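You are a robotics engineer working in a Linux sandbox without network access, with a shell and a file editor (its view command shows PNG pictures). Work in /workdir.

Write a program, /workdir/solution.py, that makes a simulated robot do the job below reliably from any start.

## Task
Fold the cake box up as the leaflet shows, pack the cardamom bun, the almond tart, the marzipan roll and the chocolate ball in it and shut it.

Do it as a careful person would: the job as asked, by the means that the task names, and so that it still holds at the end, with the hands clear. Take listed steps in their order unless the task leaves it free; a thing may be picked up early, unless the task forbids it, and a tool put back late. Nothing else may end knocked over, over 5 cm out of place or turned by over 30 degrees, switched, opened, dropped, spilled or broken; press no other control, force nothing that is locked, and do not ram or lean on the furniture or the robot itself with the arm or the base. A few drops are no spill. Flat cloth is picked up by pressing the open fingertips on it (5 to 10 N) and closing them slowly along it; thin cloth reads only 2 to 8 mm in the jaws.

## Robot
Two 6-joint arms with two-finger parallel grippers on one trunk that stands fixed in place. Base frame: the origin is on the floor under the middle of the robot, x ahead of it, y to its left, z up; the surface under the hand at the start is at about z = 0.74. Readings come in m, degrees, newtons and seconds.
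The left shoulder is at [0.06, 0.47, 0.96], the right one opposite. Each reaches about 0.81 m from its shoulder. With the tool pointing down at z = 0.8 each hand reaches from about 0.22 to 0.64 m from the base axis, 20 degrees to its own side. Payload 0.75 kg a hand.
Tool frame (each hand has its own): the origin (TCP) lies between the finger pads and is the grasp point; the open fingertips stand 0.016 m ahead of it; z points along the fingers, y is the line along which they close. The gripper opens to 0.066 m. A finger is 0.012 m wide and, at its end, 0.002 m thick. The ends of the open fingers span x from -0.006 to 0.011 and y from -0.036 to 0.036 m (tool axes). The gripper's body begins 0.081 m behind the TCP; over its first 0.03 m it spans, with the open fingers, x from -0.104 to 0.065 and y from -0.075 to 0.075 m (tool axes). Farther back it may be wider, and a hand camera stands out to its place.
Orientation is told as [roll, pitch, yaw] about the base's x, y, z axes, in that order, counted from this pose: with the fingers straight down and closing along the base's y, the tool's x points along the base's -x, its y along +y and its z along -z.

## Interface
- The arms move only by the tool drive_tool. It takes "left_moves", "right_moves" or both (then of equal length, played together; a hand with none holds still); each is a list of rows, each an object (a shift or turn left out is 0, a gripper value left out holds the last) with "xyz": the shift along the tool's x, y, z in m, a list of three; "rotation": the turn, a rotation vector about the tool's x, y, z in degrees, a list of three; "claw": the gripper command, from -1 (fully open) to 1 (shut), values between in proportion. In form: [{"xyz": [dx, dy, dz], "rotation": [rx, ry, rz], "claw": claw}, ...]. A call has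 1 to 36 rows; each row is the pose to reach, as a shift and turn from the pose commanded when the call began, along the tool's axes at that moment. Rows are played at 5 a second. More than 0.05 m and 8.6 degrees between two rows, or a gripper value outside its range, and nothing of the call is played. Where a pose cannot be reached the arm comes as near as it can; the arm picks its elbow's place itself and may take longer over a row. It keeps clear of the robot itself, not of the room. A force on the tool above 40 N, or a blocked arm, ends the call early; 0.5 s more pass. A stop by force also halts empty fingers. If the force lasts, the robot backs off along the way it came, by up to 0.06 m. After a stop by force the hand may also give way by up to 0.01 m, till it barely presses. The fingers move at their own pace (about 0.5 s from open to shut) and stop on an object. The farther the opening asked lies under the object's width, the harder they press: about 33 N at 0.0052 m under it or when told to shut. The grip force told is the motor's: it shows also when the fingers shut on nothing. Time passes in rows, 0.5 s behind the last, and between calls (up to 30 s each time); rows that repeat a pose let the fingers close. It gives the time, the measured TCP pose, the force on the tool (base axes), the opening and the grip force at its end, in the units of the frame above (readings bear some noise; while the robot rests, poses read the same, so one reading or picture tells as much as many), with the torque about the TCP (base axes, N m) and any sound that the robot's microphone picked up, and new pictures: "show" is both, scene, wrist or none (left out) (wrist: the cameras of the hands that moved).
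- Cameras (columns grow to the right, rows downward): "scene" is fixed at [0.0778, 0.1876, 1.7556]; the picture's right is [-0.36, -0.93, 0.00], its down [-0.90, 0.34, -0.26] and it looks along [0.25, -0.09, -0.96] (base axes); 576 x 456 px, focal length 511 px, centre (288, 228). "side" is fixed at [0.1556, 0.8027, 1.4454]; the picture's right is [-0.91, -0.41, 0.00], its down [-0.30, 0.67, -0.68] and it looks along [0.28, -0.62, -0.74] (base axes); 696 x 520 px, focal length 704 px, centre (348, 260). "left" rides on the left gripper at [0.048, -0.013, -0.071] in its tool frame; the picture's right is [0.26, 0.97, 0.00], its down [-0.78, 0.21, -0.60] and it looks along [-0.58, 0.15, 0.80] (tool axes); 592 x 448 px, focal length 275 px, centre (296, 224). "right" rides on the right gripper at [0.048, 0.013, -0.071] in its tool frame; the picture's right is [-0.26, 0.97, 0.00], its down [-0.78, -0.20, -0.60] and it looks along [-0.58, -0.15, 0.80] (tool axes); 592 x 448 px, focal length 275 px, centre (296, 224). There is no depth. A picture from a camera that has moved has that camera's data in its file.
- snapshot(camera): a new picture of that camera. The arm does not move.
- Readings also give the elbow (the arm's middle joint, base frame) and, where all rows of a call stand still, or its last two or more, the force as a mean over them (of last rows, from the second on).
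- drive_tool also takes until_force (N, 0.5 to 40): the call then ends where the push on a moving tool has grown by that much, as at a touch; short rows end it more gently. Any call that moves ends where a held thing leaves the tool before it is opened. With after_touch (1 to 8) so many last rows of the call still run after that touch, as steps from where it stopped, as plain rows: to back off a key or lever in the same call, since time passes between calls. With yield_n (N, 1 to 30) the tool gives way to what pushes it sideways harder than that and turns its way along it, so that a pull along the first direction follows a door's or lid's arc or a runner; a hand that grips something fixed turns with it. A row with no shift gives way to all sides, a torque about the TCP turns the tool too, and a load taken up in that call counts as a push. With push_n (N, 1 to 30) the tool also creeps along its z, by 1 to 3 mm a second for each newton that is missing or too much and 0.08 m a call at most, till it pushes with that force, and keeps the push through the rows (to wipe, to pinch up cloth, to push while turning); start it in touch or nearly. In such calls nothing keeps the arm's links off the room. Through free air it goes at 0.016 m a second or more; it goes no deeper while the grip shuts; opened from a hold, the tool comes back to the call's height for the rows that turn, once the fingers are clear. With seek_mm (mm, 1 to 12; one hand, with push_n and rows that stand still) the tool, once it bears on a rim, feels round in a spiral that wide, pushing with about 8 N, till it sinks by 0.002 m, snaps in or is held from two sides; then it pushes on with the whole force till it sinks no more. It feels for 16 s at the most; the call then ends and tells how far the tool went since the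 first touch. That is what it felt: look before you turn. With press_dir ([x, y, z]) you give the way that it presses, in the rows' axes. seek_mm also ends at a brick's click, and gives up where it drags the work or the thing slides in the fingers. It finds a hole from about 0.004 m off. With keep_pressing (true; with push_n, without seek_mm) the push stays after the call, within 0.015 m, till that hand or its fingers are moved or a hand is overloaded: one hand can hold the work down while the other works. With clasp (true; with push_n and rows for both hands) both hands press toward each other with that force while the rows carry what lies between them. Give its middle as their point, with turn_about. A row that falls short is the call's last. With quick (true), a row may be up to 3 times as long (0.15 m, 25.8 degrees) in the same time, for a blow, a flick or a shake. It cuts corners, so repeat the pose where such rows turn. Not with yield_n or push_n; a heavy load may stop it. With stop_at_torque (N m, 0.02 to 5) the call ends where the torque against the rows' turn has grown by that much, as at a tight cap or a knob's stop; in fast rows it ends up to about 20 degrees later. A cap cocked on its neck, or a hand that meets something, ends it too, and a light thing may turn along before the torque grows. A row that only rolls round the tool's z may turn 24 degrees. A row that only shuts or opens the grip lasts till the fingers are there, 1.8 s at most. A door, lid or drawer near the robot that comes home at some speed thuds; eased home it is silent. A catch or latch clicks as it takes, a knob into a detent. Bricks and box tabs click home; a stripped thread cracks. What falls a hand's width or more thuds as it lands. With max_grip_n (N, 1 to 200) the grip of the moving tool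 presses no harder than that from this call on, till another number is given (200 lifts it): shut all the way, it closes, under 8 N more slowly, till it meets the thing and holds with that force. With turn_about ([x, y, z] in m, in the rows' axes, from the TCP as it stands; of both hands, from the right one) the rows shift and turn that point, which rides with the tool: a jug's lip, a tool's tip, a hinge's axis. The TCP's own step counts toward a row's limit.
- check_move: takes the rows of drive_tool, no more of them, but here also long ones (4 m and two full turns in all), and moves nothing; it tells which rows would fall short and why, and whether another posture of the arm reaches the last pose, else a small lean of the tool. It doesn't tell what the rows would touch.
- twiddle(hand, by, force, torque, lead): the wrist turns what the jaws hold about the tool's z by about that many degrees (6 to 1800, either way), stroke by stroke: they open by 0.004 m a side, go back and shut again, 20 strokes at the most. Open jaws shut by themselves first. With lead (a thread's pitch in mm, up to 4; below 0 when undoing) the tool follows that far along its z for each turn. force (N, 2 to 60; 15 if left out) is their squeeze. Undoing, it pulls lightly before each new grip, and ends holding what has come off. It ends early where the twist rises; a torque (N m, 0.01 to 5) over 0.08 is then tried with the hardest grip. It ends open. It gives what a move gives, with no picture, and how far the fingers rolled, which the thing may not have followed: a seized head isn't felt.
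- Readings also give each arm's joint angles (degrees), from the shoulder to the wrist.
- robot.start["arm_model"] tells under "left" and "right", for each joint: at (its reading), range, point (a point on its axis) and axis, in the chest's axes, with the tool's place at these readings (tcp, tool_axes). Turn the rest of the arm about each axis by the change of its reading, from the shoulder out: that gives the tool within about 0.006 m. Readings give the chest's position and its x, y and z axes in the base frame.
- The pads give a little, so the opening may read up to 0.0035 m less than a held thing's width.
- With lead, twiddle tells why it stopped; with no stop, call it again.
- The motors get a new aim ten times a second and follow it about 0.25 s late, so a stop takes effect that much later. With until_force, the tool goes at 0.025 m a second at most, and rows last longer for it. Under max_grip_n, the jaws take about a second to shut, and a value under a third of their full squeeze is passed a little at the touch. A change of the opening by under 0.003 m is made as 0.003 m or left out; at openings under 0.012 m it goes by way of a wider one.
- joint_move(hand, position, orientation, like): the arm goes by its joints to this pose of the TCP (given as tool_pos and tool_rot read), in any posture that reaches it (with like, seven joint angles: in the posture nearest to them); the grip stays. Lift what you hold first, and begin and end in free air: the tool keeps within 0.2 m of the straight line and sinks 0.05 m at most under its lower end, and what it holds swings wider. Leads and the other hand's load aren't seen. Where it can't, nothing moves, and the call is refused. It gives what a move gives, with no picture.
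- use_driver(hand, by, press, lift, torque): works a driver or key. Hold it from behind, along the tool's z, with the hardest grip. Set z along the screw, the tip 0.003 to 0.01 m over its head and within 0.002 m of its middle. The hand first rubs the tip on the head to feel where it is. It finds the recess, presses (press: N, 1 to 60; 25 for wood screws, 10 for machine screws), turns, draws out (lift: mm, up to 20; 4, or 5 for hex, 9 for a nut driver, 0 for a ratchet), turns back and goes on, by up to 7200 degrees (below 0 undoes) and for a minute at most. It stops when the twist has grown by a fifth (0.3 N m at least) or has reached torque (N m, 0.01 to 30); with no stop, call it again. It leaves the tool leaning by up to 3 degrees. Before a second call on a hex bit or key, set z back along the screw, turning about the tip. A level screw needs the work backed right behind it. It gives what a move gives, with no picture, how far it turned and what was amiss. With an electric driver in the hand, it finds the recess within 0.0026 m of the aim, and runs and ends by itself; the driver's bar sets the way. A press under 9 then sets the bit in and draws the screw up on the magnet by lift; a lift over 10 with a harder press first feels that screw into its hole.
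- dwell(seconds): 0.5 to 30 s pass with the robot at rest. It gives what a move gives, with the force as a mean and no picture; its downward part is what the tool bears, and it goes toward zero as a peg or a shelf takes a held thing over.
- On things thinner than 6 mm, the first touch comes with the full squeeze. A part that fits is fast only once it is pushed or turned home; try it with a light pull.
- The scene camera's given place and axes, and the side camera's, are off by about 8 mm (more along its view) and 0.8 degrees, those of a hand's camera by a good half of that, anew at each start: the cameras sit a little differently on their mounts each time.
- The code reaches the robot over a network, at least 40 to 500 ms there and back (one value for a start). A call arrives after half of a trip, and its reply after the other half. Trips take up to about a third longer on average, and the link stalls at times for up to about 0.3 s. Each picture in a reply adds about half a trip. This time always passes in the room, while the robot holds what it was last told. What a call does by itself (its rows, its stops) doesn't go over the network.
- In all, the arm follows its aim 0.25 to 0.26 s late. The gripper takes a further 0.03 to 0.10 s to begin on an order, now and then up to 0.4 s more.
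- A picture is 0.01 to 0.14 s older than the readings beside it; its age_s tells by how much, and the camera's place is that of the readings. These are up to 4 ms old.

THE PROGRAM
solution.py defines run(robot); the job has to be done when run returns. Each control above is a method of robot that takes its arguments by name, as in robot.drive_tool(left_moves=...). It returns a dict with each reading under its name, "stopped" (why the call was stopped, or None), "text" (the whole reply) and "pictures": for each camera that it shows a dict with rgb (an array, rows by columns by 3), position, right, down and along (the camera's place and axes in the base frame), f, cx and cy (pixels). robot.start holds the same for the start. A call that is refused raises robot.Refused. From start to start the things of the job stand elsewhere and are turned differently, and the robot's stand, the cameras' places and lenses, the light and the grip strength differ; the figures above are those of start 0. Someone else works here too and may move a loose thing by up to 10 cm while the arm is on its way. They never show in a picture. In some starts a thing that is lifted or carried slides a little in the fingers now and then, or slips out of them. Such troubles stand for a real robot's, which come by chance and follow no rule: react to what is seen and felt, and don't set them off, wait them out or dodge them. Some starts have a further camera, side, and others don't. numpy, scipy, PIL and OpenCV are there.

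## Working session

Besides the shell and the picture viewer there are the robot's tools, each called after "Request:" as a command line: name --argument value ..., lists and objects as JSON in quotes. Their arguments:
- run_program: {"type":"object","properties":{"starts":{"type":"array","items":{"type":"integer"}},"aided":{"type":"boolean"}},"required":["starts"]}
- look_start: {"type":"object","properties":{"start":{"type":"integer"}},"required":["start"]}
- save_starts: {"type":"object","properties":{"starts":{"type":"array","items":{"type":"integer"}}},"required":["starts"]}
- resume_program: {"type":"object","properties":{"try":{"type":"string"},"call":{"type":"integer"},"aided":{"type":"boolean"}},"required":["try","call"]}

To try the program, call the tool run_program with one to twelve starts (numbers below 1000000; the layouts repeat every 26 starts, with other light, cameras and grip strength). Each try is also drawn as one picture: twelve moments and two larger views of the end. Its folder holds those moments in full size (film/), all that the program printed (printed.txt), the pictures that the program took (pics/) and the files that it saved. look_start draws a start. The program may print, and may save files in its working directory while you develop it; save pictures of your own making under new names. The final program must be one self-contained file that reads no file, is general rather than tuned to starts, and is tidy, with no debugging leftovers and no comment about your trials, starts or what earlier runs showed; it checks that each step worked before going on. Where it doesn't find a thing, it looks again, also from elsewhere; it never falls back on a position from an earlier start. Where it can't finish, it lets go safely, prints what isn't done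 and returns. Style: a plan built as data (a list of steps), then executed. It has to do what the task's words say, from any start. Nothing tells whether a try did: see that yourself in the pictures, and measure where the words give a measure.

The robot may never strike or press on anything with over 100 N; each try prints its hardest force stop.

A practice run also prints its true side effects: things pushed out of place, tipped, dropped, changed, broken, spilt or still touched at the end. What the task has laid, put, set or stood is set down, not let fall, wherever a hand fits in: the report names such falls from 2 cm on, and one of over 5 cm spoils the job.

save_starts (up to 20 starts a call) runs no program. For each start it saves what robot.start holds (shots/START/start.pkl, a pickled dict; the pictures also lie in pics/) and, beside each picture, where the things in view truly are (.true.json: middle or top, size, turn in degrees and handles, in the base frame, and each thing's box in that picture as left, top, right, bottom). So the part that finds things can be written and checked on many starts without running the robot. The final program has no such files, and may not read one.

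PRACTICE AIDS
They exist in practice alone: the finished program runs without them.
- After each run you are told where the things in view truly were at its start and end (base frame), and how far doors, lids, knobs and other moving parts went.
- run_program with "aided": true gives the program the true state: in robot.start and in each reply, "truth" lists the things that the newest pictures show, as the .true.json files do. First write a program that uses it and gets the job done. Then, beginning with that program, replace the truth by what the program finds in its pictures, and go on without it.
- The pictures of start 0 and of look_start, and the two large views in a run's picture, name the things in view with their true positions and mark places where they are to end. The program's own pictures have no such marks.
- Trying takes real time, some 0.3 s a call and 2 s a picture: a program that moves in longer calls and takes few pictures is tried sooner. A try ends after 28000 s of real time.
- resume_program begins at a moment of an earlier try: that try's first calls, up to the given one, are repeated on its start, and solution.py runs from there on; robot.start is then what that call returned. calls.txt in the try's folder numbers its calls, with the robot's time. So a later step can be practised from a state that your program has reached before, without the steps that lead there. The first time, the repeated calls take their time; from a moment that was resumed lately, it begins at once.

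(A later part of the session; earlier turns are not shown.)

```bash
cd /workdir && for s in 158 181 160; do echo "## $s"; for st in 2 5; do sed -n "/=== STEP $st /,/=== STEP $((st+1)) /p" runs/083_start$s/log.txt | grep -E "^---|^PIN|=== end|STOP" | cut -c1-130; done; done; echo; for s in 158 160 166; do echo "# $s";  sed -n "/=== STEP 5 /,/=== STEP 6 /p" runs/083_start$s/log.txt | grep -E "fold_over" | cut -c1-150 | tail -12; done
```

```text
## 158
--- carry<place 356 t469 380 151 4 d -5.6 -1.8 -0.0 rs73 
--- unseat<pinch_up 390 t510 379 150 4 d -4.2 -2.2 -0.1 rs73 rw5 
PIN rw S 9 0.1=>4.8 375 149 4
--- unseat<pinch_up 428 t559 379 148 5 d -4.8 -2.3 -0.2 rs72 rw19 
PIN rw - 8 4.8=>19.1 375 148 4
--- unseat<lever_up 462 t598 374 146 6 d -4.4 -2.2 0.0 rs72 rw42 
--- carry<place 477 t618 380 150 5 d -5.6 -1.7 -0.2 rs73 rw42 
--- unseat<lever_up 511 t659 377 148 6 d -4.8 -1.8 -0.2 rs72 rw88 
=== end None 511 t659 377 148 6 d -4.8 -1.8 -0.2 rs72 rw88 
--- carry<place 878 t1080 412 214 1 d -5.2 -2.2 -0.1 f43 rs73 rw87 ls72 
STOP 907 stopped in row 2 (left hand): the force on the tool passed its limit a
--- unseat<pinch_up 916 t1120 410 214 1 d -4.5 -2.4 -0.1 f42 rs73 rw87 ls72 
PIN lw - 9 0.1=>0.5 407 212 1
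STOP 945 stopped in row 3 (left hand): the force on the tool passed its limit a
--- unseat<pinch_up 958 t1166 412 214 1 d -4.7 -2.6 -0.1 f42 rs72 rw87 ls72 lw8 
PIN lw - 8 0.5=>7.8 406 212 1
--- unseat<lever_up 994 t1206 419 213 1 d -4.5 -2.3 -0.1 f42 rs72 rw87 ls72 lw25 
STOP 1015 stopped in row 3 (left hand): the force on the tool passed its limit a
STOP 1017 stopped in row 3 (left hand): the force on the tool passed its limit a
--- unseat<lever_up 1032 t1248 420 212 2 d -4.6 -2.5 -0.2 f42 rs72 rw87 ls72 lw43 
STOP 1051 stopped in row 3 (left hand): the force on the tool passed its limit a
STOP 1053 stopped in row 3 (left hand): the force on the tool passed its limit a
STOP 1055 stopped in row 3 (left hand): the force on the tool passed its limit a
--- unseat<lever_up 1068 t1287 423 211 1 d -4.7 -2.5 -0.1 f42 rs72 rw87 ls72 lw76 
--- carry<place 1083 t1306 415 216 1 d -5.0 -2.0 -0.0 f42 rs73 rw87 ls71 lw76 
--- unseat<fold_over 1130 t1360 425 216 1 d -4.5 -2.5 -0.1 f42 rs72 rw87 ls71 lw83 
=== end None 1130 t1360 425 216 1 d -4.5 -2.5 -0.1 f42 rs72 rw87 ls71 lw83 
## 181
--- carry<place 345 t413 379 151 5 d -10.7 -2.6 0.1 rs71 
--- unseat<pinch_up 377 t446 378 149 6 d -9.8 -2.3 -0.0 rs71 rw6 
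PIN rw - 9 0.0=>5.7 368 148 5
--- FAILED 404 Unreachable the left hand does not reach [0.43 0.35 0.74] joints<follow<plan<pinch_up<pinch_up
--- survey<run 412 t492 374 146 7 d -10.0 -2.6 -0.0 rs71 rw6(+4) 
--- unseat<lever_up 446 t527 370 143 10 d -9.8 -2.6 0.0 rs71 rw13 
--- unseat<lever_up 480 t562 363 140 11 d -9.7 -2.2 0.1 rs71 rw27 
--- unseat<lever_up 514 t598 360 139 13 d -10.1 -2.5 0.0 rs71 rw49 
--- carry<place 529 t617 381 150 6 d -10.5 -2.5 0.2 rs71 rw49 
--- unseat<lever_up 567 t656 375 148 8 d -9.9 -1.8 0.0 rs71 rw84 
=== end None 567 t656 375 148 8 d -9.9 -1.8 0.0 rs71 rw84 
STOP 1071 stopped in row 1 (left hand): the force on the tool passed its limit a
--- unseat<pinch_up 1080 t1165 434 207 -3 d -10.1 -2.9 -0.1 f64 rs70 rw84(-5) ls70 
PIN lw - 9 0.2=>0.4 425 206 -3
--- unseat<pinch_up 1122 t1208 432 207 -3 d -9.6 -3.0 0.0 f64 rs70 rw84(-4) ls70 lw11 
PIN lw - 8 0.4=>10.6 424 204 -3
STOP 1141 stopped in row 3 (left hand): the force on the tool passed its limit a
STOP 1143 stopped in row 3 (left hand): the force on the tool passed its limit a
--- unseat<lever_up 1160 t1245 437 205 -3 d -9.8 -2.9 0.0 f64 rs70 rw84(-5) ls70 lw22 
STOP 1183 stopped in row 3 (left hand): the force on the tool passed its limit a
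STOP 1187 stopped in row 3 (left hand): the force on the tool passed its limit a
--- unseat<lever_up 1198 t1284 440 205 -3 d -9.9 -2.9 -0.0 f64 rs70 rw84(-4) ls70 lw25 
STOP 1229 stopped in row 1 (left hand): the held thing left the tool; the comman
--- unseat<lever_up 1240 t1326 445 204 -3 d -9.9 -2.6 0.0 f64 rs70 rw84(-4) ls70 lw74 
--- carry<place 1255 t1344 424 215 0 d -9.9 -2.8 0.1 f64 rs71 rw84(-5) ls70 lw74 
STOP 1276 stopped in row 2 (left hand): the force on the tool passed its limit a
--- unseat<fold_over 1298 t1391 432 213 -0 d -10.0 -2.8 0.0 f64 rs71 rw83(-4) ls70 lw80 
--- unseat<fold_over 1339 t1436 438 213 -1 d -10.0 -2.7 0.0 f64 rs71 rw83(-4) ls70 lw72 
--- carry<place 1354 t1452 427 217 0 d -10.1 -2.9 0.1 f64 rs71 rw83(-5) ls69 lw72 
STOP 1377 stopped in row 2 (left hand): the force on the tool passed its limit a
STOP 1379 stopped in row 2 (left hand): the force on the tool passed its limit a
--- unseat<fold_over 1401 t1502 438 214 -0 d -10.4 -2.7 0.1 f64 rs71 rw83(-3) ls69 lw85 
=== end None 1401 t1502 438 214 -0 d -10.4 -2.7 0.1 f64 rs71 rw83(-3) ls69 lw85 
## 160
--- carry<place 313 t344 372 149 5 d -3.4 -1.5 0.2 rs71 
--- FAILED 338 Unreachable the left hand does not reach [0.43 0.35 0.74] joints<follow<plan<pinch_up<pinch_up
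--- survey<run 346 t383 371 146 6 d -2.9 -1.8 0.3 rs71 rw0(+8) 
--- unseat<lever_up 386 t419 368 144 8 d -2.6 -2.3 0.2 rs71 rw23 
--- unseat<lever_up 428 t457 358 140 10 d -2.6 -2.5 0.2 rs71 rw35(-3) 
--- unseat<lever_up 462 t489 348 134 14 d -2.6 -2.4 0.2 rs71 rw40 
--- carry<place 477 t506 374 151 5 d -3.8 -1.6 0.2 rs71 rw40 
--- unseat<lever_up 511 t539 360 146 9 d -1.9 -2.2 -0.3 rs71 rw73 
--- unseat<fold_over 550 t579 357 145 9 d -2.8 -2.0 0.1 rs71 rw89 
=== end None 550 t579 357 145 9 d -2.8 -2.0 0.1 rs71 rw89 
--- carry<place 912 t918 420 214 -0 d -4.2 -1.9 0.4 f61 rs71 rw89 ls74 
--- unseat<pinch_up 952 t954 421 214 0 d -3.1 -2.4 0.2 f60 rs71 rw89 ls74 lw16 
PIN lw - 9 0.2=>15.7 416 212 0
--- unseat<lever_up 988 t989 422 213 -0 d -3.4 -2.1 0.2 f60 rs71 rw89 ls74 lw36 
STOP 1011 stopped in row 3 (left hand): the force on the tool passed its limit a
STOP 1013 stopped in row 3 (left hand): the force on the tool passed its limit a
STOP 1015 stopped in row 4 (left hand): the force on the tool passed its limit a
--- unseat<lever_up 1026 t1024 424 214 -0 d -2.8 -1.4 0.2 f60 rs71 rw89 ls74 lw78(+4) 
--- unseat<fold_over 1067 t1065 435 214 -1 d -3.0 -1.7 0.3 f60 rs71 rw89 ls74 lw85 
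=== end None 1067 t1065 435 214 -1 d -3.0 -1.7 0.3 f60 rs71 rw89 ls74 lw85 

# 158
  1102 fold_over<bend l 1325.7 [-43.9 200.3 3.3] e 0.7 0.0 -0.1 / -0.5 -0.1 0.5 ff 0 0 -23 F -9 2 26 b 16 w 65.4 0.0
  1104 fold_over<bend l 1327.3 [-43.8 200.0 3.6] e 1.3 -0.2 -0.5 / -0.7 -0.6 0.5 ff 0 0 -24 F -13 3 28 b 15 w 64.2 0.1
  1106 fold_over<bend l 1329.1 [-43.5 199.7 3.8] e 1.9 -0.4 -1.3 / -0.6 -1.2 0.6 ff 0 0 -25 F -18 3 34 b 18 w 62.9 0.2
  1108 fold_over<bend l 1330.8 [-43.4 199.8 4.0] e 2.2 -0.3 -1.7 / -0.3 -1.2 0.5 ff 0 0 -21 F -20 4 32 b 15 w 62.1 0.1
  1110 fold_over<bend l 1332.4 [-43.2 199.7 4.3] e 2.2 -0.3 -1.8 / -0.5 -1.1 0.5 ff 0 0 -17 F -20 3 28 b 12 w 62.1 0.0
  1112 fold_over<bend l 1334.8 [-43.9 199.4 4.5] e 1.4 -0.5 -1.3 / -0.7 -0.7 0.2 ff 0 0 -15 F -20 3 29 b 13 w 51.5 0.0
  1114 fold_over<bend l 1337.1 [-44.2 199.3 4.6] e 1.2 -0.5 -1.1 / -0.7 -0.5 -0.0 ff 0 0 -13 F -20 3 25 b 9 w 40.5 0.1
  1116 fold_over<bend l 1339.0 [-42.4 198.9 4.5] e 2.3 -0.9 -0.5 / -0.8 -0.7 -0.1 ff 0 0 -12 F -20 2 26 b 9 w 31.5 0.1
  1118 fold_over<bend l 1341.5 [-41.6 198.8 4.6] e 3.6 -1.1 -0.7 / -0.8 -0.5 -0.2 ff 0 0 -12 F -20 1 23 b 7 w 19.4 0.1
  1121 fold_over<bend l 1350.9 [-36.5 198.3 4.9] e 7.7 -1.5 -1.1 / -0.9 -2.3 0.3 ff 0 0 -10 F 12 0 10 b 21 w 64.2 0.1
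  1123 unseat<fold_over l 1353.5 [-39.8 199.6 3.5] e 4.6 -0.4 0.2 / -0.4 -0.5 0.1 ff 0 0 -5 F 11 -2 -2 b 9 w 65.7 1.1
--- unseat<fold_over 1130 t1360 425 216 1 d -4.5 -2.5 -0.1 f42 rs72 rw87 ls71 lw83 
# 160
  1039 fold_over<bend l 1035.1 [-44.3 199.8 4.4] e 0.5 -0.1 0.8 / 0.0 -0.3 -0.2 ff 0 0 -17 F -8 2 22 b 13 w 65.0 0.0
  1041 fold_over<bend l 1036.4 [-44.0 200.0 4.4] e 1.0 0.0 0.2 / -0.3 -0.7 -0.0 ff 0 0 -20 F -9 2 24 b 14 w 64.4 0.0
  1043 fold_over<bend l 1037.7 [-44.0 199.7 4.3] e 1.2 -0.2 -0.8 / -0.3 -1.3 0.1 ff 0 0 -21 F -13 2 29 b 17 w 63.3 0.0
  1045 fold_over<bend l 1039.0 [-43.7 199.8 4.8] e 1.6 -0.1 -1.2 / -0.5 -1.8 0.2 ff 0 0 -22 F -18 2 32 b 17 w 62.2 0.0
  1047 fold_over<bend l 1040.3 [-43.5 199.6 4.9] e 1.9 -0.3 -1.5 / -0.4 -1.6 0.1 ff 0 0 -18 F -20 2 32 b 16 w 61.6 0.0
  1049 fold_over<bend l 1041.8 [-43.9 199.6 5.0] e 1.3 -0.3 -0.8 / -0.3 -1.2 -0.0 ff 0 0 -15 F -18 2 26 b 11 w 51.8 0.0
  1051 fold_over<bend l 1043.9 [-46.0 199.8 4.8] e -0.5 -0.0 -1.0 / -0.4 -0.8 -0.3 ff 0 0 -15 F -21 2 27 b 10 w 40.3 0.1
  1053 fold_over<bend l 1045.9 [-45.0 199.8 5.0] e 0.5 -0.1 -0.5 / -0.2 -0.5 -0.4 ff 0 0 -13 F -21 1 27 b 11 w 29.7 0.1
  1055 fold_over<bend l 1048.0 [-44.6 199.8 5.1] e 0.6 -0.1 -0.1 / -0.1 -0.4 -0.4 ff 0 0 -11 F -18 2 23 b 9 w 19.6 0.1
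  1058 fold_over<bend l 1056.8 [-36.7 198.9 5.3] e 7.4 -0.9 -0.4 / -0.3 -2.2 -0.2 ff 0 0 -10 F 13 -1 9 b 20 w 64.4 0.1
  1060 unseat<fold_over l 1059.1 [-39.9 200.3 4.4] e 4.5 0.4 1.1 / -0.0 -0.6 -0.2 ff 0 0 -5 F 11 -2 -1 b 10 w 65.8 0.9
--- unseat<fold_over 1067 t1065 435 214 -1 d -3.0 -1.7 0.3 f60 rs71 rw89 ls74 lw85 
# 166
  943 fold_over<bend l 1038.5 [-44.3 201.4 2.8] e 0.0 1.3 -0.7 / 0.2 -0.3 0.2 ff 0 0 -20 F -7 3 21 b 12 w 66.0 0.2
  945 fold_over<bend l 1040.0 [-44.1 201.5 3.1] e 0.4 1.4 -0.9 / 0.0 -0.5 0.2 ff 0 0 -22 F -9 4 22 b 12 w 65.4 0.0
  947 fold_over<bend l 1041.4 [-44.0 201.3 3.0] e 1.1 1.2 -1.9 / 0.3 -1.0 0.1 ff 0 0 -25 F -16 3 28 b 15 w 63.9 0.0
  949 fold_over<bend l 1042.9 [-43.8 201.5 3.1] e 1.5 1.4 -2.6 / 0.5 -1.4 -0.0 ff 0 0 -25 F -20 3 32 b 16 w 62.6 0.1
  951 fold_over<bend l 1044.5 [-43.8 201.4 3.4] e 1.6 1.4 -2.7 / 0.3 -1.2 -0.2 ff 0 0 -21 F -23 2 30 b 13 w 62.0 0.1
  953 fold_over<bend l 1046.7 [-43.8 201.2 3.5] e 1.3 1.3 -2.1 / -0.0 -0.9 -0.2 ff 0 0 -17 F -19 2 25 b 10 w 52.1 0.1
  955 fold_over<bend l 1048.3 [-44.0 201.4 3.5] e 0.7 1.5 -1.6 / 0.0 -0.7 -0.3 ff 0 0 -17 F -23 3 28 b 11 w 42.5 0.0
  957 fold_over<bend l 1050.6 [-44.0 201.3 3.6] e 1.1 1.4 -1.7 / 0.1 -0.6 -0.5 ff 0 0 -14 F -21 2 23 b 6 w 30.7 0.1
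  959 fold_over<bend l 1052.9 [-44.1 201.3 3.6] e 0.9 1.4 -1.6 / 0.1 -0.7 -0.5 ff 0 0 -14 F -20 0 24 b 9 w 19.8 0.1
  962 fold_over<bend l 1062.0 [-37.1 200.9 3.8] e 7.1 1.0 -1.9 / 0.1 -1.8 -0.3 ff 0 0 -12 F 13 -0 11 b 23 w 64.5 0.0
  964 unseat<fold_over l 1064.5 [-41.8 200.3 3.0] e 2.5 0.3 0.1 / 0.1 0.2 0.0 ff 0 0 -5 F 12 -1 -3 b 9 w 66.0 0.1
--- unseat<fold_over 971 t1071 420 207 -2 d -1.8 1.0 0.3 f63 rs65 rw90 ls70 lw90 
```

```bash
cd /workdir && cat fin/b_box.py | sed -n 1,110p
```

```text
# ---------------------------------------------------------------------------------- pictures

def white_balance(rgb):
    """Gains that take out a camera's colour cast, from a picture that shows much of the wooden table."""
    colours = cv2.GaussianBlur(rgb.astype('f4'), (0, 0), 1.5).reshape(-1, 3)
    colours = colours[(colours[:, 0] > 90) & (colours[:, 0] < 245)]
    if len(colours) < 5000:
        return np.ones(3, 'f4')
    tints = colours / colours[:, :1]
    wood = tints[tints[:, 2] < 1.15 * np.percentile(tints[:, 2], 10)]
    return np.float32(np.clip([1, 0.785, 0.54] / np.median(wood, 0), 0.75, 1.25))


class Picture:
    """A picture with its camera's pose, and the maps that the fits read."""

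    def __init__(self, camera, data, gains, q=None):
        self.camera, self.q, self.rgb = camera, q, data['rgb']
        self.focal, self.centre = data['f'], np.array([data['cx'], data['cy']]) - 0.5
        self.place = np.array(data['position'], float)
        self.axes = unit([data['right'], data['down'], data['along']]).T
        self.image = image = cv2.GaussianBlur(self.rgb * gains, (0, 0), 0.7)
        bright, blueness = image.max(2), (image[..., 2] + 2) / (image[..., 0] + 2)
        dark = (bright < 0.36 * np.percentile(bright, 97)) & (blueness > 0.68) | (bright < 40)
        square = np.ones((7, 7), 'u1')
        self.robot = cv2.dilate(cv2.morphologyEx(dark.astype('u1'), cv2.MORPH_OPEN, square), square) > 0
        self.wood = (blueness < 0.65) & ~self.robot
        self.tones = np.dstack([np.maximum(image[..., 2] - 0.35 * image[..., 0], 0), blueness])
        self.tones[self.robot] = np.nan

    def project(self, points, place=None, axes=None):
        """Pixels of world points; those behind the camera fall far outside."""
        seen = (points - (self.place if place is None else place)) @ (self.axes if axes is None else axes)
        depth = seen[..., 2:]
        return np.where(depth > 0.02, self.centre + self.focal * seen[..., :2] / np.maximum(depth, 0.02), -999.0)

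    def shows(self, pixels):
        return ((pixels > 3) & (pixels < np.array(self.rgb.shape[1::-1]) - 4)).all(-1)

    def top_view(self, image, grid, height=TABLE):
        """An image of this picture laid out on a level grid of world points."""
        return sample(image, self.project(np.dstack([grid, np.full(grid.shape[:2], height)])))


def sample(image, pixels):
    """The image at a table of pixels, NaN outside it."""
    image, pixels = np.asarray(image, 'f4'), pixels.astype('f4')
    if not pixels.size:
        return np.zeros(pixels.shape[:2] + image.shape[2:], 'f4')
    return np.concatenate([cv2.remap(image, pixels[i:i + 30000], None, cv2.INTER_LINEAR, borderValue=(np.nan,) * 4)
                           for i in range(0, len(pixels), 30000)])


def across(image, pixels, normals, steps):
    return sample(image, pixels[:, None] + normals[:, None] * steps[:, None])


def card_ends(tones, gap):
    """From 0 to 1, how plainly card gives way to wood or to a cut edge along these profiles."""
    inside, outside = tones[:, :-gap], tones[:, gap:]
    darker = (inside[..., 0] - outside[..., 0]) / (inside[..., 0] + 15) / 0.45
    browner = (inside[..., 1] - outside[..., 1]) / 0.2
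    return (0.45 * np.clip(darker, 0, 1) + 0.55 * np.clip(browner, 0, 1)) * (inside[..., 1] > 0.6)


def votes(picture, pixels, normals, offsets, slack, due):
    """Support for outline points moved along their normals by each row of offsets (pixels)."""
    reach = int(min(np.abs(offsets).max(initial=0), 70) + slack) + 1
    ends = card_ends(across(picture.tones, pixels, normals, np.arange(-reach - 2.0, reach + 3)), 4)
    if not ends.size:
        return np.zeros(offsets.shape, 'f4')
    wide = cv2.dilate(np.nan_to_num(ends), np.ones((1, 2 * int(slack) + 1), 'u1'))
    ends = np.where(np.isnan(ends), 0, cv2.blur(wide, (2 * int(slack / 2 + 0.5) + 1, 1)) - 0.25 * due[:, None])
    columns = np.clip(offsets + (reach + 0.5), 0, 2 * reach).astype('i4')
    return ends.astype('f4').ravel()[columns + np.arange(len(ends), dtype='i4') * ends.shape[1]]


def peak_middles(slopes, peaks, steps):
    """The middle of the given peak in each row of slopes, in the measure of steps."""
    near = np.clip(peaks[:, None] + np.arange(-3, 4), 0, len(steps) - 1)
    weights = np.maximum(np.take_along_axis(slopes, near, 1), 0) ** 2
    return (weights * steps[near]).sum(1) / (weights.sum(1) + 1e-9)


def find_edges(picture, pixels, normals, reach):
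    """The nearest edge of card along each normal, whether there is one, and whether the view is clear."""
    steps = np.arange(-reach - 2, reach + 2.01, 0.5)
    tones = across(picture.tones, pixels, normals, steps)
    ends = card_ends(tones, 8)
    slope = np.nan_to_num(tones[:, 3:-5, 0] - tones[:, 5:-3, 0])
    steps, rows = steps[4:-4], np.arange(len(pixels))
    best = (np.nan_to_num(ends) * np.maximum(slope, 0) * np.exp(-0.5 * (steps / reach) ** 2)).argmax(1)
    found = pixels + normals * peak_middles(slope, best, steps)[:, None]
    return found, ends[rows, best] > 0.25, ~np.isnan(ends).any(1)


def shifted(place, axes, change, pivot):
    """A camera's pose after a small shift (m) and turn (rad) about a pivot; takes many at once."""
    turns = Rotation.from_rotvec(change[..., 3:]).as_matrix()
    return pivot + turns @ (place - pivot) + change[..., :3], turns @ axes


# ----------------------------------------------------------------------------- the box's model

Panel = namedtuple('Panel', 'name parent pivot axis outline')


def box_panels():
    """The blank's panels; each hangs on its parent by a crease, and its outline runs anticlockwise."""
    def whole(half):
```

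```bash
cd /workdir && for s in 167 157; do echo "## $s"; sed -n '/=== STEP 21/,$p' runs/083_start$s/log.txt | grep -v "tip_lid_over<shut_lid\|travel<" | awk '/RISE/{r=$2; next} {print $0, (r?"R" r:""); r=""}' | sed 's/ \/ [-0-9. ]*ff/ ff/; s/lower<tuck_flap/low/; s/tuck_flap<<genexpr>/tuck/' | cut -c1-140 | head -52; done
```

```text
## 167
=== STEP 21 shut the lid 2816 t2597 
  FIT 2819 ['r'] 5 match 0.57 -0.6 -3.2 -0.3 cpu 0.0 
  FIT 2820 ['s'] 5 match 0.80 -0.5 -3.5 -0.6 cpu 0.0 
  FIT 2820 ['s'] 30 match 0.79 -0.4 -3.1 -0.5 cpu 0.0 
GLANCE r 2820 t2601 340 112 -5 d -2.6 3.2 0.3 fw90 iw179 bw40 l4 f42 rs90 rfe90 rbe94 rw90 ls89 lfe90 lbe92 lw90  
  2846 low l 2634.1 [-1.8 81.0 46.0] e -1.9 2.1 0.3 ff -0 -0 -2 F 6 -4 -4 b 1 w 65.8 0.3 R23.7
  2846 low r 2634.1 [-1.0 -128.4 151.5] e -1.1 0.1 1.5 ff 0 0 0 F 4 2 1 b -4 w 45.5 0.1 
  2848 tuck r 2635.7 [2.0 -84.3 126.4] e 2.2 -0.2 2.0 ff 0 0 0 F -6 -9 5 b 1 w 45.5 0.0 R25.3
  2850 tuck r 2636.7 [1.6 -79.3 112.0] e 1.6 -0.4 2.8 ff 0 0 0 F -6 -8 7 b 3 w 45.5 0.1 
  2852 low l 2638.5 [-1.4 74.9 47.4] e -1.6 -1.8 1.8 ff -0 -1 -2 F -3 4 -3 b 0 w 66.0 0.9 R25.5
  2852 low r 2638.5 [-1.8 -65.6 97.4] e -1.7 3.1 5.3 ff 0 2 0 F -4 -10 8 b 4 w 45.5 0.3 
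  2854 low l 2639.8 [-0.6 76.0 47.2] e -0.4 -0.7 1.7 ff -0 -4 -2 F -6 19 3 b 4 w 66.0 0.7 R25.3
  2854 low r 2639.8 [-0.7 -61.9 93.1] e -0.7 -0.5 3.1 ff 0 4 0 F -8 -31 12 b 3 w 45.5 0.3 
  2856 low l 2641.0 [-1.0 76.0 47.1] e -0.7 -0.6 1.8 ff -0 -4 -2 F -10 20 6 b -4 w 66.0 1.0 R24.0
  2856 low r 2641.0 [-1.4 -62.2 79.2] e -1.4 1.1 0.7 ff 0 4 0 F -4 -19 7 b 0 w 40.3 2.0 
  2858 low l 2642.4 [-1.2 77.4 42.7] e -0.7 0.8 -2.9 ff -0 -4 -2 F -10 22 8 b -2 w 66.0 0.6 R19.5
  2858 low r 2642.4 [-0.6 -65.8 65.8] e -0.7 0.9 1.3 ff 0 4 0 F 2 -13 -6 b -4 w 25.0 0.7 
  2860 low l 2643.7 [-1.0 78.8 39.9] e -1.0 2.1 -6.1 ff -0 -0 -2 F 12 -7 -5 b -3 w 65.8 0.1 R8.7
  2860 low r 2643.7 [-2.2 -71.0 66.1] e -2.0 0.6 -0.6 ff 0 0 0 F 6 12 -9 b -3 w 25.5 1.6 
  2862 tuck r 2645.9 [-0.6 -128.9 130.9] e -0.6 -0.8 0.5 ff 0 0 0 F 7 9 -11 b -6 w 46.5 0.0 R8.5
  FIT 2864 ['r', 's'] 10 match 0.98 2.8 -4.9 0.2 cpu 0.3 R10.2
  2866 low l 2648.4 [-1.1 80.1 44.0] e -1.5 1.0 -1.9 ff -0 -0 -2 F 3 -2 5 b 9 w 66.0 0.2 R10.2
  2866 low r 2648.4 [-0.4 -129.3 149.7] e -0.5 -1.2 -0.7 ff 0 0 0 F 6 9 -10 b -6 w 46.5 0.2 
  2868 low l 2649.6 [-1.2 80.5 42.8] e -1.4 1.6 -3.1 ff -0 -0 -2 F -6 5 -1 b 3 w 65.8 0.1 R28.7
  2868 low r 2649.6 [-0.4 -129.5 149.7] e -0.4 -1.4 -0.7 ff 0 0 0 F 6 8 -10 b -5 w 46.5 0.0 
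  2870 tuck r 2651.2 [1.5 -82.1 130.1] e 1.6 0.1 0.9 ff 0 0 0 F -6 -9 5 b 1 w 46.5 0.1 R24.0
  2872 tuck r 2652.2 [-0.9 -79.5 115.2] e -0.7 1.6 1.9 ff 0 0 0 F -6 -7 6 b 2 w 46.5 0.2 
  2874 low l 2654.0 [-0.8 77.6 43.1] e -1.0 0.3 -2.8 ff -0 -1 -2 F -5 4 -3 b 1 w 66.0 1.0 R24.3
  2874 low r 2654.0 [-4.6 -65.4 97.2] e -4.4 3.0 4.7 ff 0 2 0 F -5 -10 7 b 2 w 46.5 0.1 
  2876 low l 2655.2 [-0.4 74.8 44.1] e -0.5 -2.3 -1.4 ff -0 -4 -2 F -0 9 -0 b 4 w 66.0 0.6 R23.8
  2876 low r 2655.2 [-3.8 -60.8 88.5] e -3.8 0.1 -2.3 ff 0 4 0 F -6 -22 8 b -0 w 47.3 1.9 
  2878 low l 2656.7 [-2.3 76.3 43.4] e -2.1 -0.7 -2.1 ff -0 -4 -2 F -8 18 3 b 3 w 66.0 0.4 R25.6
  2878 low r 2656.7 [-3.9 -61.8 77.5] e -3.9 1.4 -0.8 ff 0 4 0 F -4 -20 8 b 0 w 40.0 2.4 
  2880 low l 2658.1 [-2.0 78.3 43.0] e -1.6 1.2 -2.5 ff -0 -4 -2 F -9 19 7 b -2 w 66.0 0.5 R18.6
  2880 low r 2658.1 [-2.5 -65.2 65.2] e -2.5 1.3 0.3 ff 0 4 0 F 1 -12 -8 b -5 w 26.0 0.0 
  2882 low l 2659.3 [-2.9 79.0 41.3] e -2.8 1.8 -4.8 ff -0 -0 -2 F -9 7 3 b -4 w 65.8 0.0 R12.7
  2882 low r 2659.3 [-1.7 -72.3 67.3] e -1.6 -1.0 0.2 ff 0 0 0 F 6 12 -3 b 2 w 26.5 1.9 
  2884 tuck r 2661.5 [-3.2 -129.0 132.1] e -3.1 -0.8 1.7 ff 0 0 0 F 6 9 -10 b -5 w 46.5 0.0 R9.4
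  FIT 2886 ['r', 's'] 10 match 0.99 -1.0 -6.0 0.4 cpu 0.3 R9.6
  2888 low l 2664.0 [-1.8 81.0 42.9] e -1.9 1.8 -3.1 ff -0 -0 -2 F 6 -4 -2 b 3 w 66.0 0.4 R9.6
  2888 low r 2664.0 [-1.2 -130.0 150.5] e -1.2 -1.9 0.1 ff 0 0 0 F 7 8 -10 b -6 w 46.5 0.1 
  2890 low l 2665.0 [-1.5 81.0 42.7] e -1.6 2.0 -3.4 ff -0 -0 -2 F -3 3 -4 b 2 w 65.8 0.0 R27.5
  2890 low r 2665.0 [-1.3 -130.2 150.5] e -1.3 -2.1 0.1 ff 0 0 0 F 7 8 -9 b -5 w 46.5 0.0 
  2892 tuck r 2666.6 [-0.2 -81.5 129.8] e -0.1 -0.0 -1.0 ff 0 0 0 F -6 -10 5 b 0 w 46.5 0.0 R24.5
  2894 tuck r 2667.6 [-0.6 -80.8 116.7] e -0.5 -0.3 1.8 ff 0 0 0 F -6 -8 7 b 3 w 46.5 0.0 
  2896 low l 2669.7 [0.3 75.5 43.9] e 0.1 -1.2 -1.8 ff -0 -1 -2 F -0 1 -3 b 4 w 66.0 0.6 R25.3
  2896 low r 2669.7 [-4.4 -65.2 96.4] e -4.2 3.3 3.8 ff 0 2 0 F -5 -11 8 b 3 w 46.5 0.7 
  2898 low l 2671.4 [-1.9 75.2 43.9] e -1.7 -1.4 -1.8 ff -0 -4 -2 F -1 12 -4 b 1 w 66.0 0.8 R25.0
  2898 low r 2671.4 [-3.2 -61.6 86.9] e -3.2 -0.3 -2.8 ff 0 4 0 F -6 -21 5 b -2 w 45.0 1.7 
  2900 low l 2672.6 [-1.8 75.7 44.7] e -1.4 -0.9 -1.0 ff -0 -4 -2 F -10 18 0 b 0 w 66.0 0.8 R24.2
  2900 low r 2672.6 [-2.2 -62.2 78.0] e -2.2 1.0 -0.4 ff 0 4 0 F -6 -22 9 b 1 w 40.0 2.1 
  2902 low l 2674.0 [-1.8 77.7 42.6] e -1.3 1.2 -2.9 ff -0 -4 -2 F -10 21 8 b -2 w 66.0 0.4 R19.8
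## 157
=== STEP 21 shut the lid 2458 t2877 
  FIT 2461 ['r'] 5 match 0.53 -0.7 -4.0 0.6 cpu 0.0 
  FIT 2462 ['s'] 5 match 0.69 -0.9 -2.1 0.4 cpu 0.0 
  FIT 2462 ['s'] 30 match 0.66 -0.9 -2.5 0.4 cpu 0.0 
GLANCE r 2462 t2882 339 107 -6 d 3.7 4.0 -0.5 fw90 iw179 bw40 l5(+3) f63 rs89 rfe90 rbe96 rw90(-3) ls90 lfe90 lbe94 lw88  
  2488 low l 2923.0 [5.6 78.3 50.4] e 5.2 -0.5 4.6 ff -0 -0 -2 F 3 0 -4 b 4 w 65.7 0.0 R25.3
  2488 low r 2923.0 [-0.8 -129.3 149.0] e -1.0 -0.8 -0.7 ff 0 0 0 F 2 3 4 b -1 w 44.8 0.1 
  2490 low l 2924.5 [5.3 78.3 50.3] e 5.2 -0.5 4.4 ff -0 -0 -2 F -2 3 -2 b 1 w 65.7 0.0 R27.5
  2490 low r 2924.5 [-1.0 -129.4 148.6] e -1.3 -0.9 -1.1 ff 0 0 0 F 2 2 3 b -2 w 44.8 0.0 
  2492 tuck r 2926.7 [2.0 -85.6 113.0] e 2.0 -0.3 1.5 ff 0 0 0 F -4 -8 6 b 2 w 44.8 0.0 R24.9
  2494 tuck r 2928.1 [0.7 -75.4 98.7] e 0.7 -0.3 -0.4 ff 0 0 0 F -5 -9 5 b 1 w 44.8 0.1 
  2496 low l 2930.0 [6.6 76.2 52.7] e 6.4 -3.2 7.3 ff -0 -1 -2 F -6 6 1 b 5 w 66.1 0.6 R25.8
  2496 low r 2930.0 [0.5 -68.8 91.6] e 0.4 -0.3 -0.1 ff 0 2 0 F -4 -11 7 b 2 w 44.8 0.2 
  2498 low l 2931.7 [3.4 73.6 53.7] e 3.7 -5.6 8.5 ff -0 -4 -2 F -6 17 5 b 8 w 66.1 0.5 R25.8
  2498 low r 2931.7 [-1.3 -63.2 86.8] e -1.5 -1.9 -3.0 ff 0 4 0 F -4 -24 8 b 0 w 45.2 0.9 
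  2500 low l 2933.7 [3.5 74.5 52.0] e 4.0 -4.7 7.0 ff -0 -4 -2 F -9 20 12 b 3 w 66.1 0.6 R25.4
  2500 low r 2933.7 [-2.3 -64.6 73.1] e -2.4 -1.3 -4.8 ff 0 4 0 F -6 -23 7 b -2 w 39.1 0.0 
  2502 low l 2935.6 [3.6 75.4 51.5] e 4.2 -3.9 6.3 ff -0 -4 -2 F -9 19 10 b 2 w 66.1 0.2 R18.3
  2502 low r 2935.6 [-5.5 -66.7 58.9] e -5.7 -0.3 -5.9 ff 0 4 0 F 1 -12 -9 b -7 w 25.8 0.1 
  2504 low l 2937.3 [3.4 78.0 47.3] e 3.7 -1.2 1.7 ff -0 -0 -2 F -5 4 5 b 0 w 65.7 0.3 R12.6
  2504 low r 2937.3 [-2.8 -74.3 64.8] e -2.8 -2.9 -2.2 ff 0 0 0 F 4 10 -10 b -5 w 26.2 0.1 
  2506 tuck r 2940.1 [-1.5 -131.0 128.6] e -1.5 -2.5 -0.7 ff 0 0 0 F 6 8 -10 b -5 w 44.1 0.0 R7.5
  FIT 2508 ['r', 's'] 10 match 1.00 2.3 -1.9 -0.4 cpu 0.3 R7.3
  2510 low l 2944.7 [1.3 80.1 46.8] e 1.0 1.1 1.1 ff -0 -0 -2 F 1 -2 5 b 8 w 66.1 0.5 R7.3
  2510 low r 2944.7 [-0.1 -129.9 149.8] e -0.3 -1.3 0.5 ff 0 0 0 F 5 7 -10 b -6 w 44.1 0.0 
  2512 low l 2946.5 [4.4 81.4 46.2] e 4.3 2.5 0.2 ff -0 -0 -2 F -2 1 -5 b 2 w 65.7 0.0 R31.2
  2512 low r 2946.5 [-0.1 -130.1 150.0] e -0.3 -1.5 0.7 ff 0 0 0 F 5 5 -9 b -6 w 44.1 0.1 
  2514 tuck r 2948.8 [-0.6 -85.3 101.0] e -0.6 -1.1 -0.4 ff 0 0 0 F -4 -9 6 b 2 w 44.1 0.0 R24.3
  2516 tuck r 2950.4 [-0.5 -72.5 92.3] e -0.4 -1.4 0.0 ff 0 0 0 F -3 -9 6 b 2 w 44.1 0.1 
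  2518 low l 2951.9 [4.0 75.0 47.9] e 3.8 -1.4 2.2 ff -0 -1 -2 F -4 4 -3 b 2 w 66.1 0.2 R25.1
  2518 low r 2951.9 [-4.2 -67.2 92.9] e -4.2 1.5 1.5 ff 0 2 0 F -4 -11 7 b 2 w 44.1 0.2 
  2520 low l 2953.6 [2.8 73.8 48.2] e 2.9 -2.4 2.7 ff -0 -4 -2 F -6 14 1 b 4 w 66.1 0.7 R25.1
  2520 low r 2953.6 [-2.8 -63.2 85.3] e -3.1 -1.8 -4.3 ff 0 4 0 F -6 -27 9 b -0 w 44.8 2.2 
  2522 low l 2955.6 [3.7 76.2 48.3] e 4.0 -0.0 2.8 ff -0 -4 -2 F -9 19 6 b -2 w 66.1 0.5 R24.8
  2522 low r 2955.6 [-2.7 -63.0 76.8] e -2.8 0.3 -1.3 ff 0 4 0 F -6 -24 8 b -0 w 39.5 2.3 
  2524 low l 2957.5 [3.9 76.8 48.2] e 4.5 0.7 2.8 ff -0 -4 -2 F -9 21 7 b -2 w 66.1 0.4 R19.4
  2524 low r 2957.5 [-2.5 -64.9 64.1] e -2.7 1.2 -1.5 ff 0 4 0 F -1 -16 -6 b -4 w 27.4 3.2 
  2526 low l 2959.2 [3.8 78.5 45.5] e 3.9 2.3 -0.5 ff 0 -1 -2 F -10 6 2 b -4 w 65.7 0.2 R13.3
  2526 low r 2959.2 [-1.0 -72.0 67.2] e -0.9 -0.6 0.2 ff 0 0 0 F 5 10 -8 b -3 w 26.2 0.2 
  2528 tuck r 2962.0 [-1.5 -129.5 130.0] e -1.6 -1.4 -0.3 ff 0 0 0 F 5 8 -10 b -6 w 46.4 0.0 R8.5
  FIT 2530 ['r', 's'] 10 match 0.98 -1.7 -0.6 -1.1 cpu 0.3 R8.6
  2532 low l 2966.2 [0.1 78.9 45.6] e -0.3 0.1 -0.2 ff -0 -0 -2 F 3 -2 2 b 6 w 65.7 0.0 R8.6
  2532 low r 2966.2 [0.8 -128.7 150.6] e 0.6 -0.6 0.2 ff 0 0 0 F 7 8 -9 b -5 w 46.4 0.0 
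  2534 low l 2967.9 [2.5 80.1 43.7] e 2.4 1.3 -2.2 ff -0 -0 -2 F 1 1 -8 b -1 w 65.7 0.0 R30.3
  2534 low r 2967.9 [0.6 -128.9 150.6] e 0.4 -0.8 0.2 ff 0 0 0 F 6 7 -8 b -5 w 46.4 0.1 
  2536 tuck r 2970.3 [1.7 -85.0 101.5] e 1.7 0.0 0.9 ff 0 0 0 F -4 -9 6 b 1 w 46.4 0.0 R23.3
  2538 tuck r 2971.8 [1.4 -72.3 90.1] e 1.4 -0.2 -1.1 ff 0 0 0 F -4 -9 6 b 1 w 46.4 0.1 
  2540 low l 2973.3 [2.6 75.8 45.8] e 2.4 -1.7 0.2 ff -0 -1 -2 F 3 1 -7 b 1 w 66.1 0.5 R24.7
  2540 low r 2973.3 [-3.8 -65.5 92.9] e -3.9 2.7 0.5 ff 0 2 0 F -5 -11 6 b 1 w 46.4 0.0 
  2542 low l 2975.1 [0.9 74.6 45.8] e 0.9 -2.9 0.3 ff -0 -4 -2 F -3 11 -7 b -3 w 66.1 0.6 R25.0
  2542 low r 2975.1 [-3.3 -61.6 85.8] e -3.5 -0.8 -4.8 ff 0 4 0 F -3 -22 9 b 1 w 47.1 2.3 
  2544 low l 2976.8 [1.8 76.6 46.7] e 2.1 -0.9 1.4 ff -0 -4 -2 F -7 17 -1 b 2 w 66.1 0.9 R24.2
```

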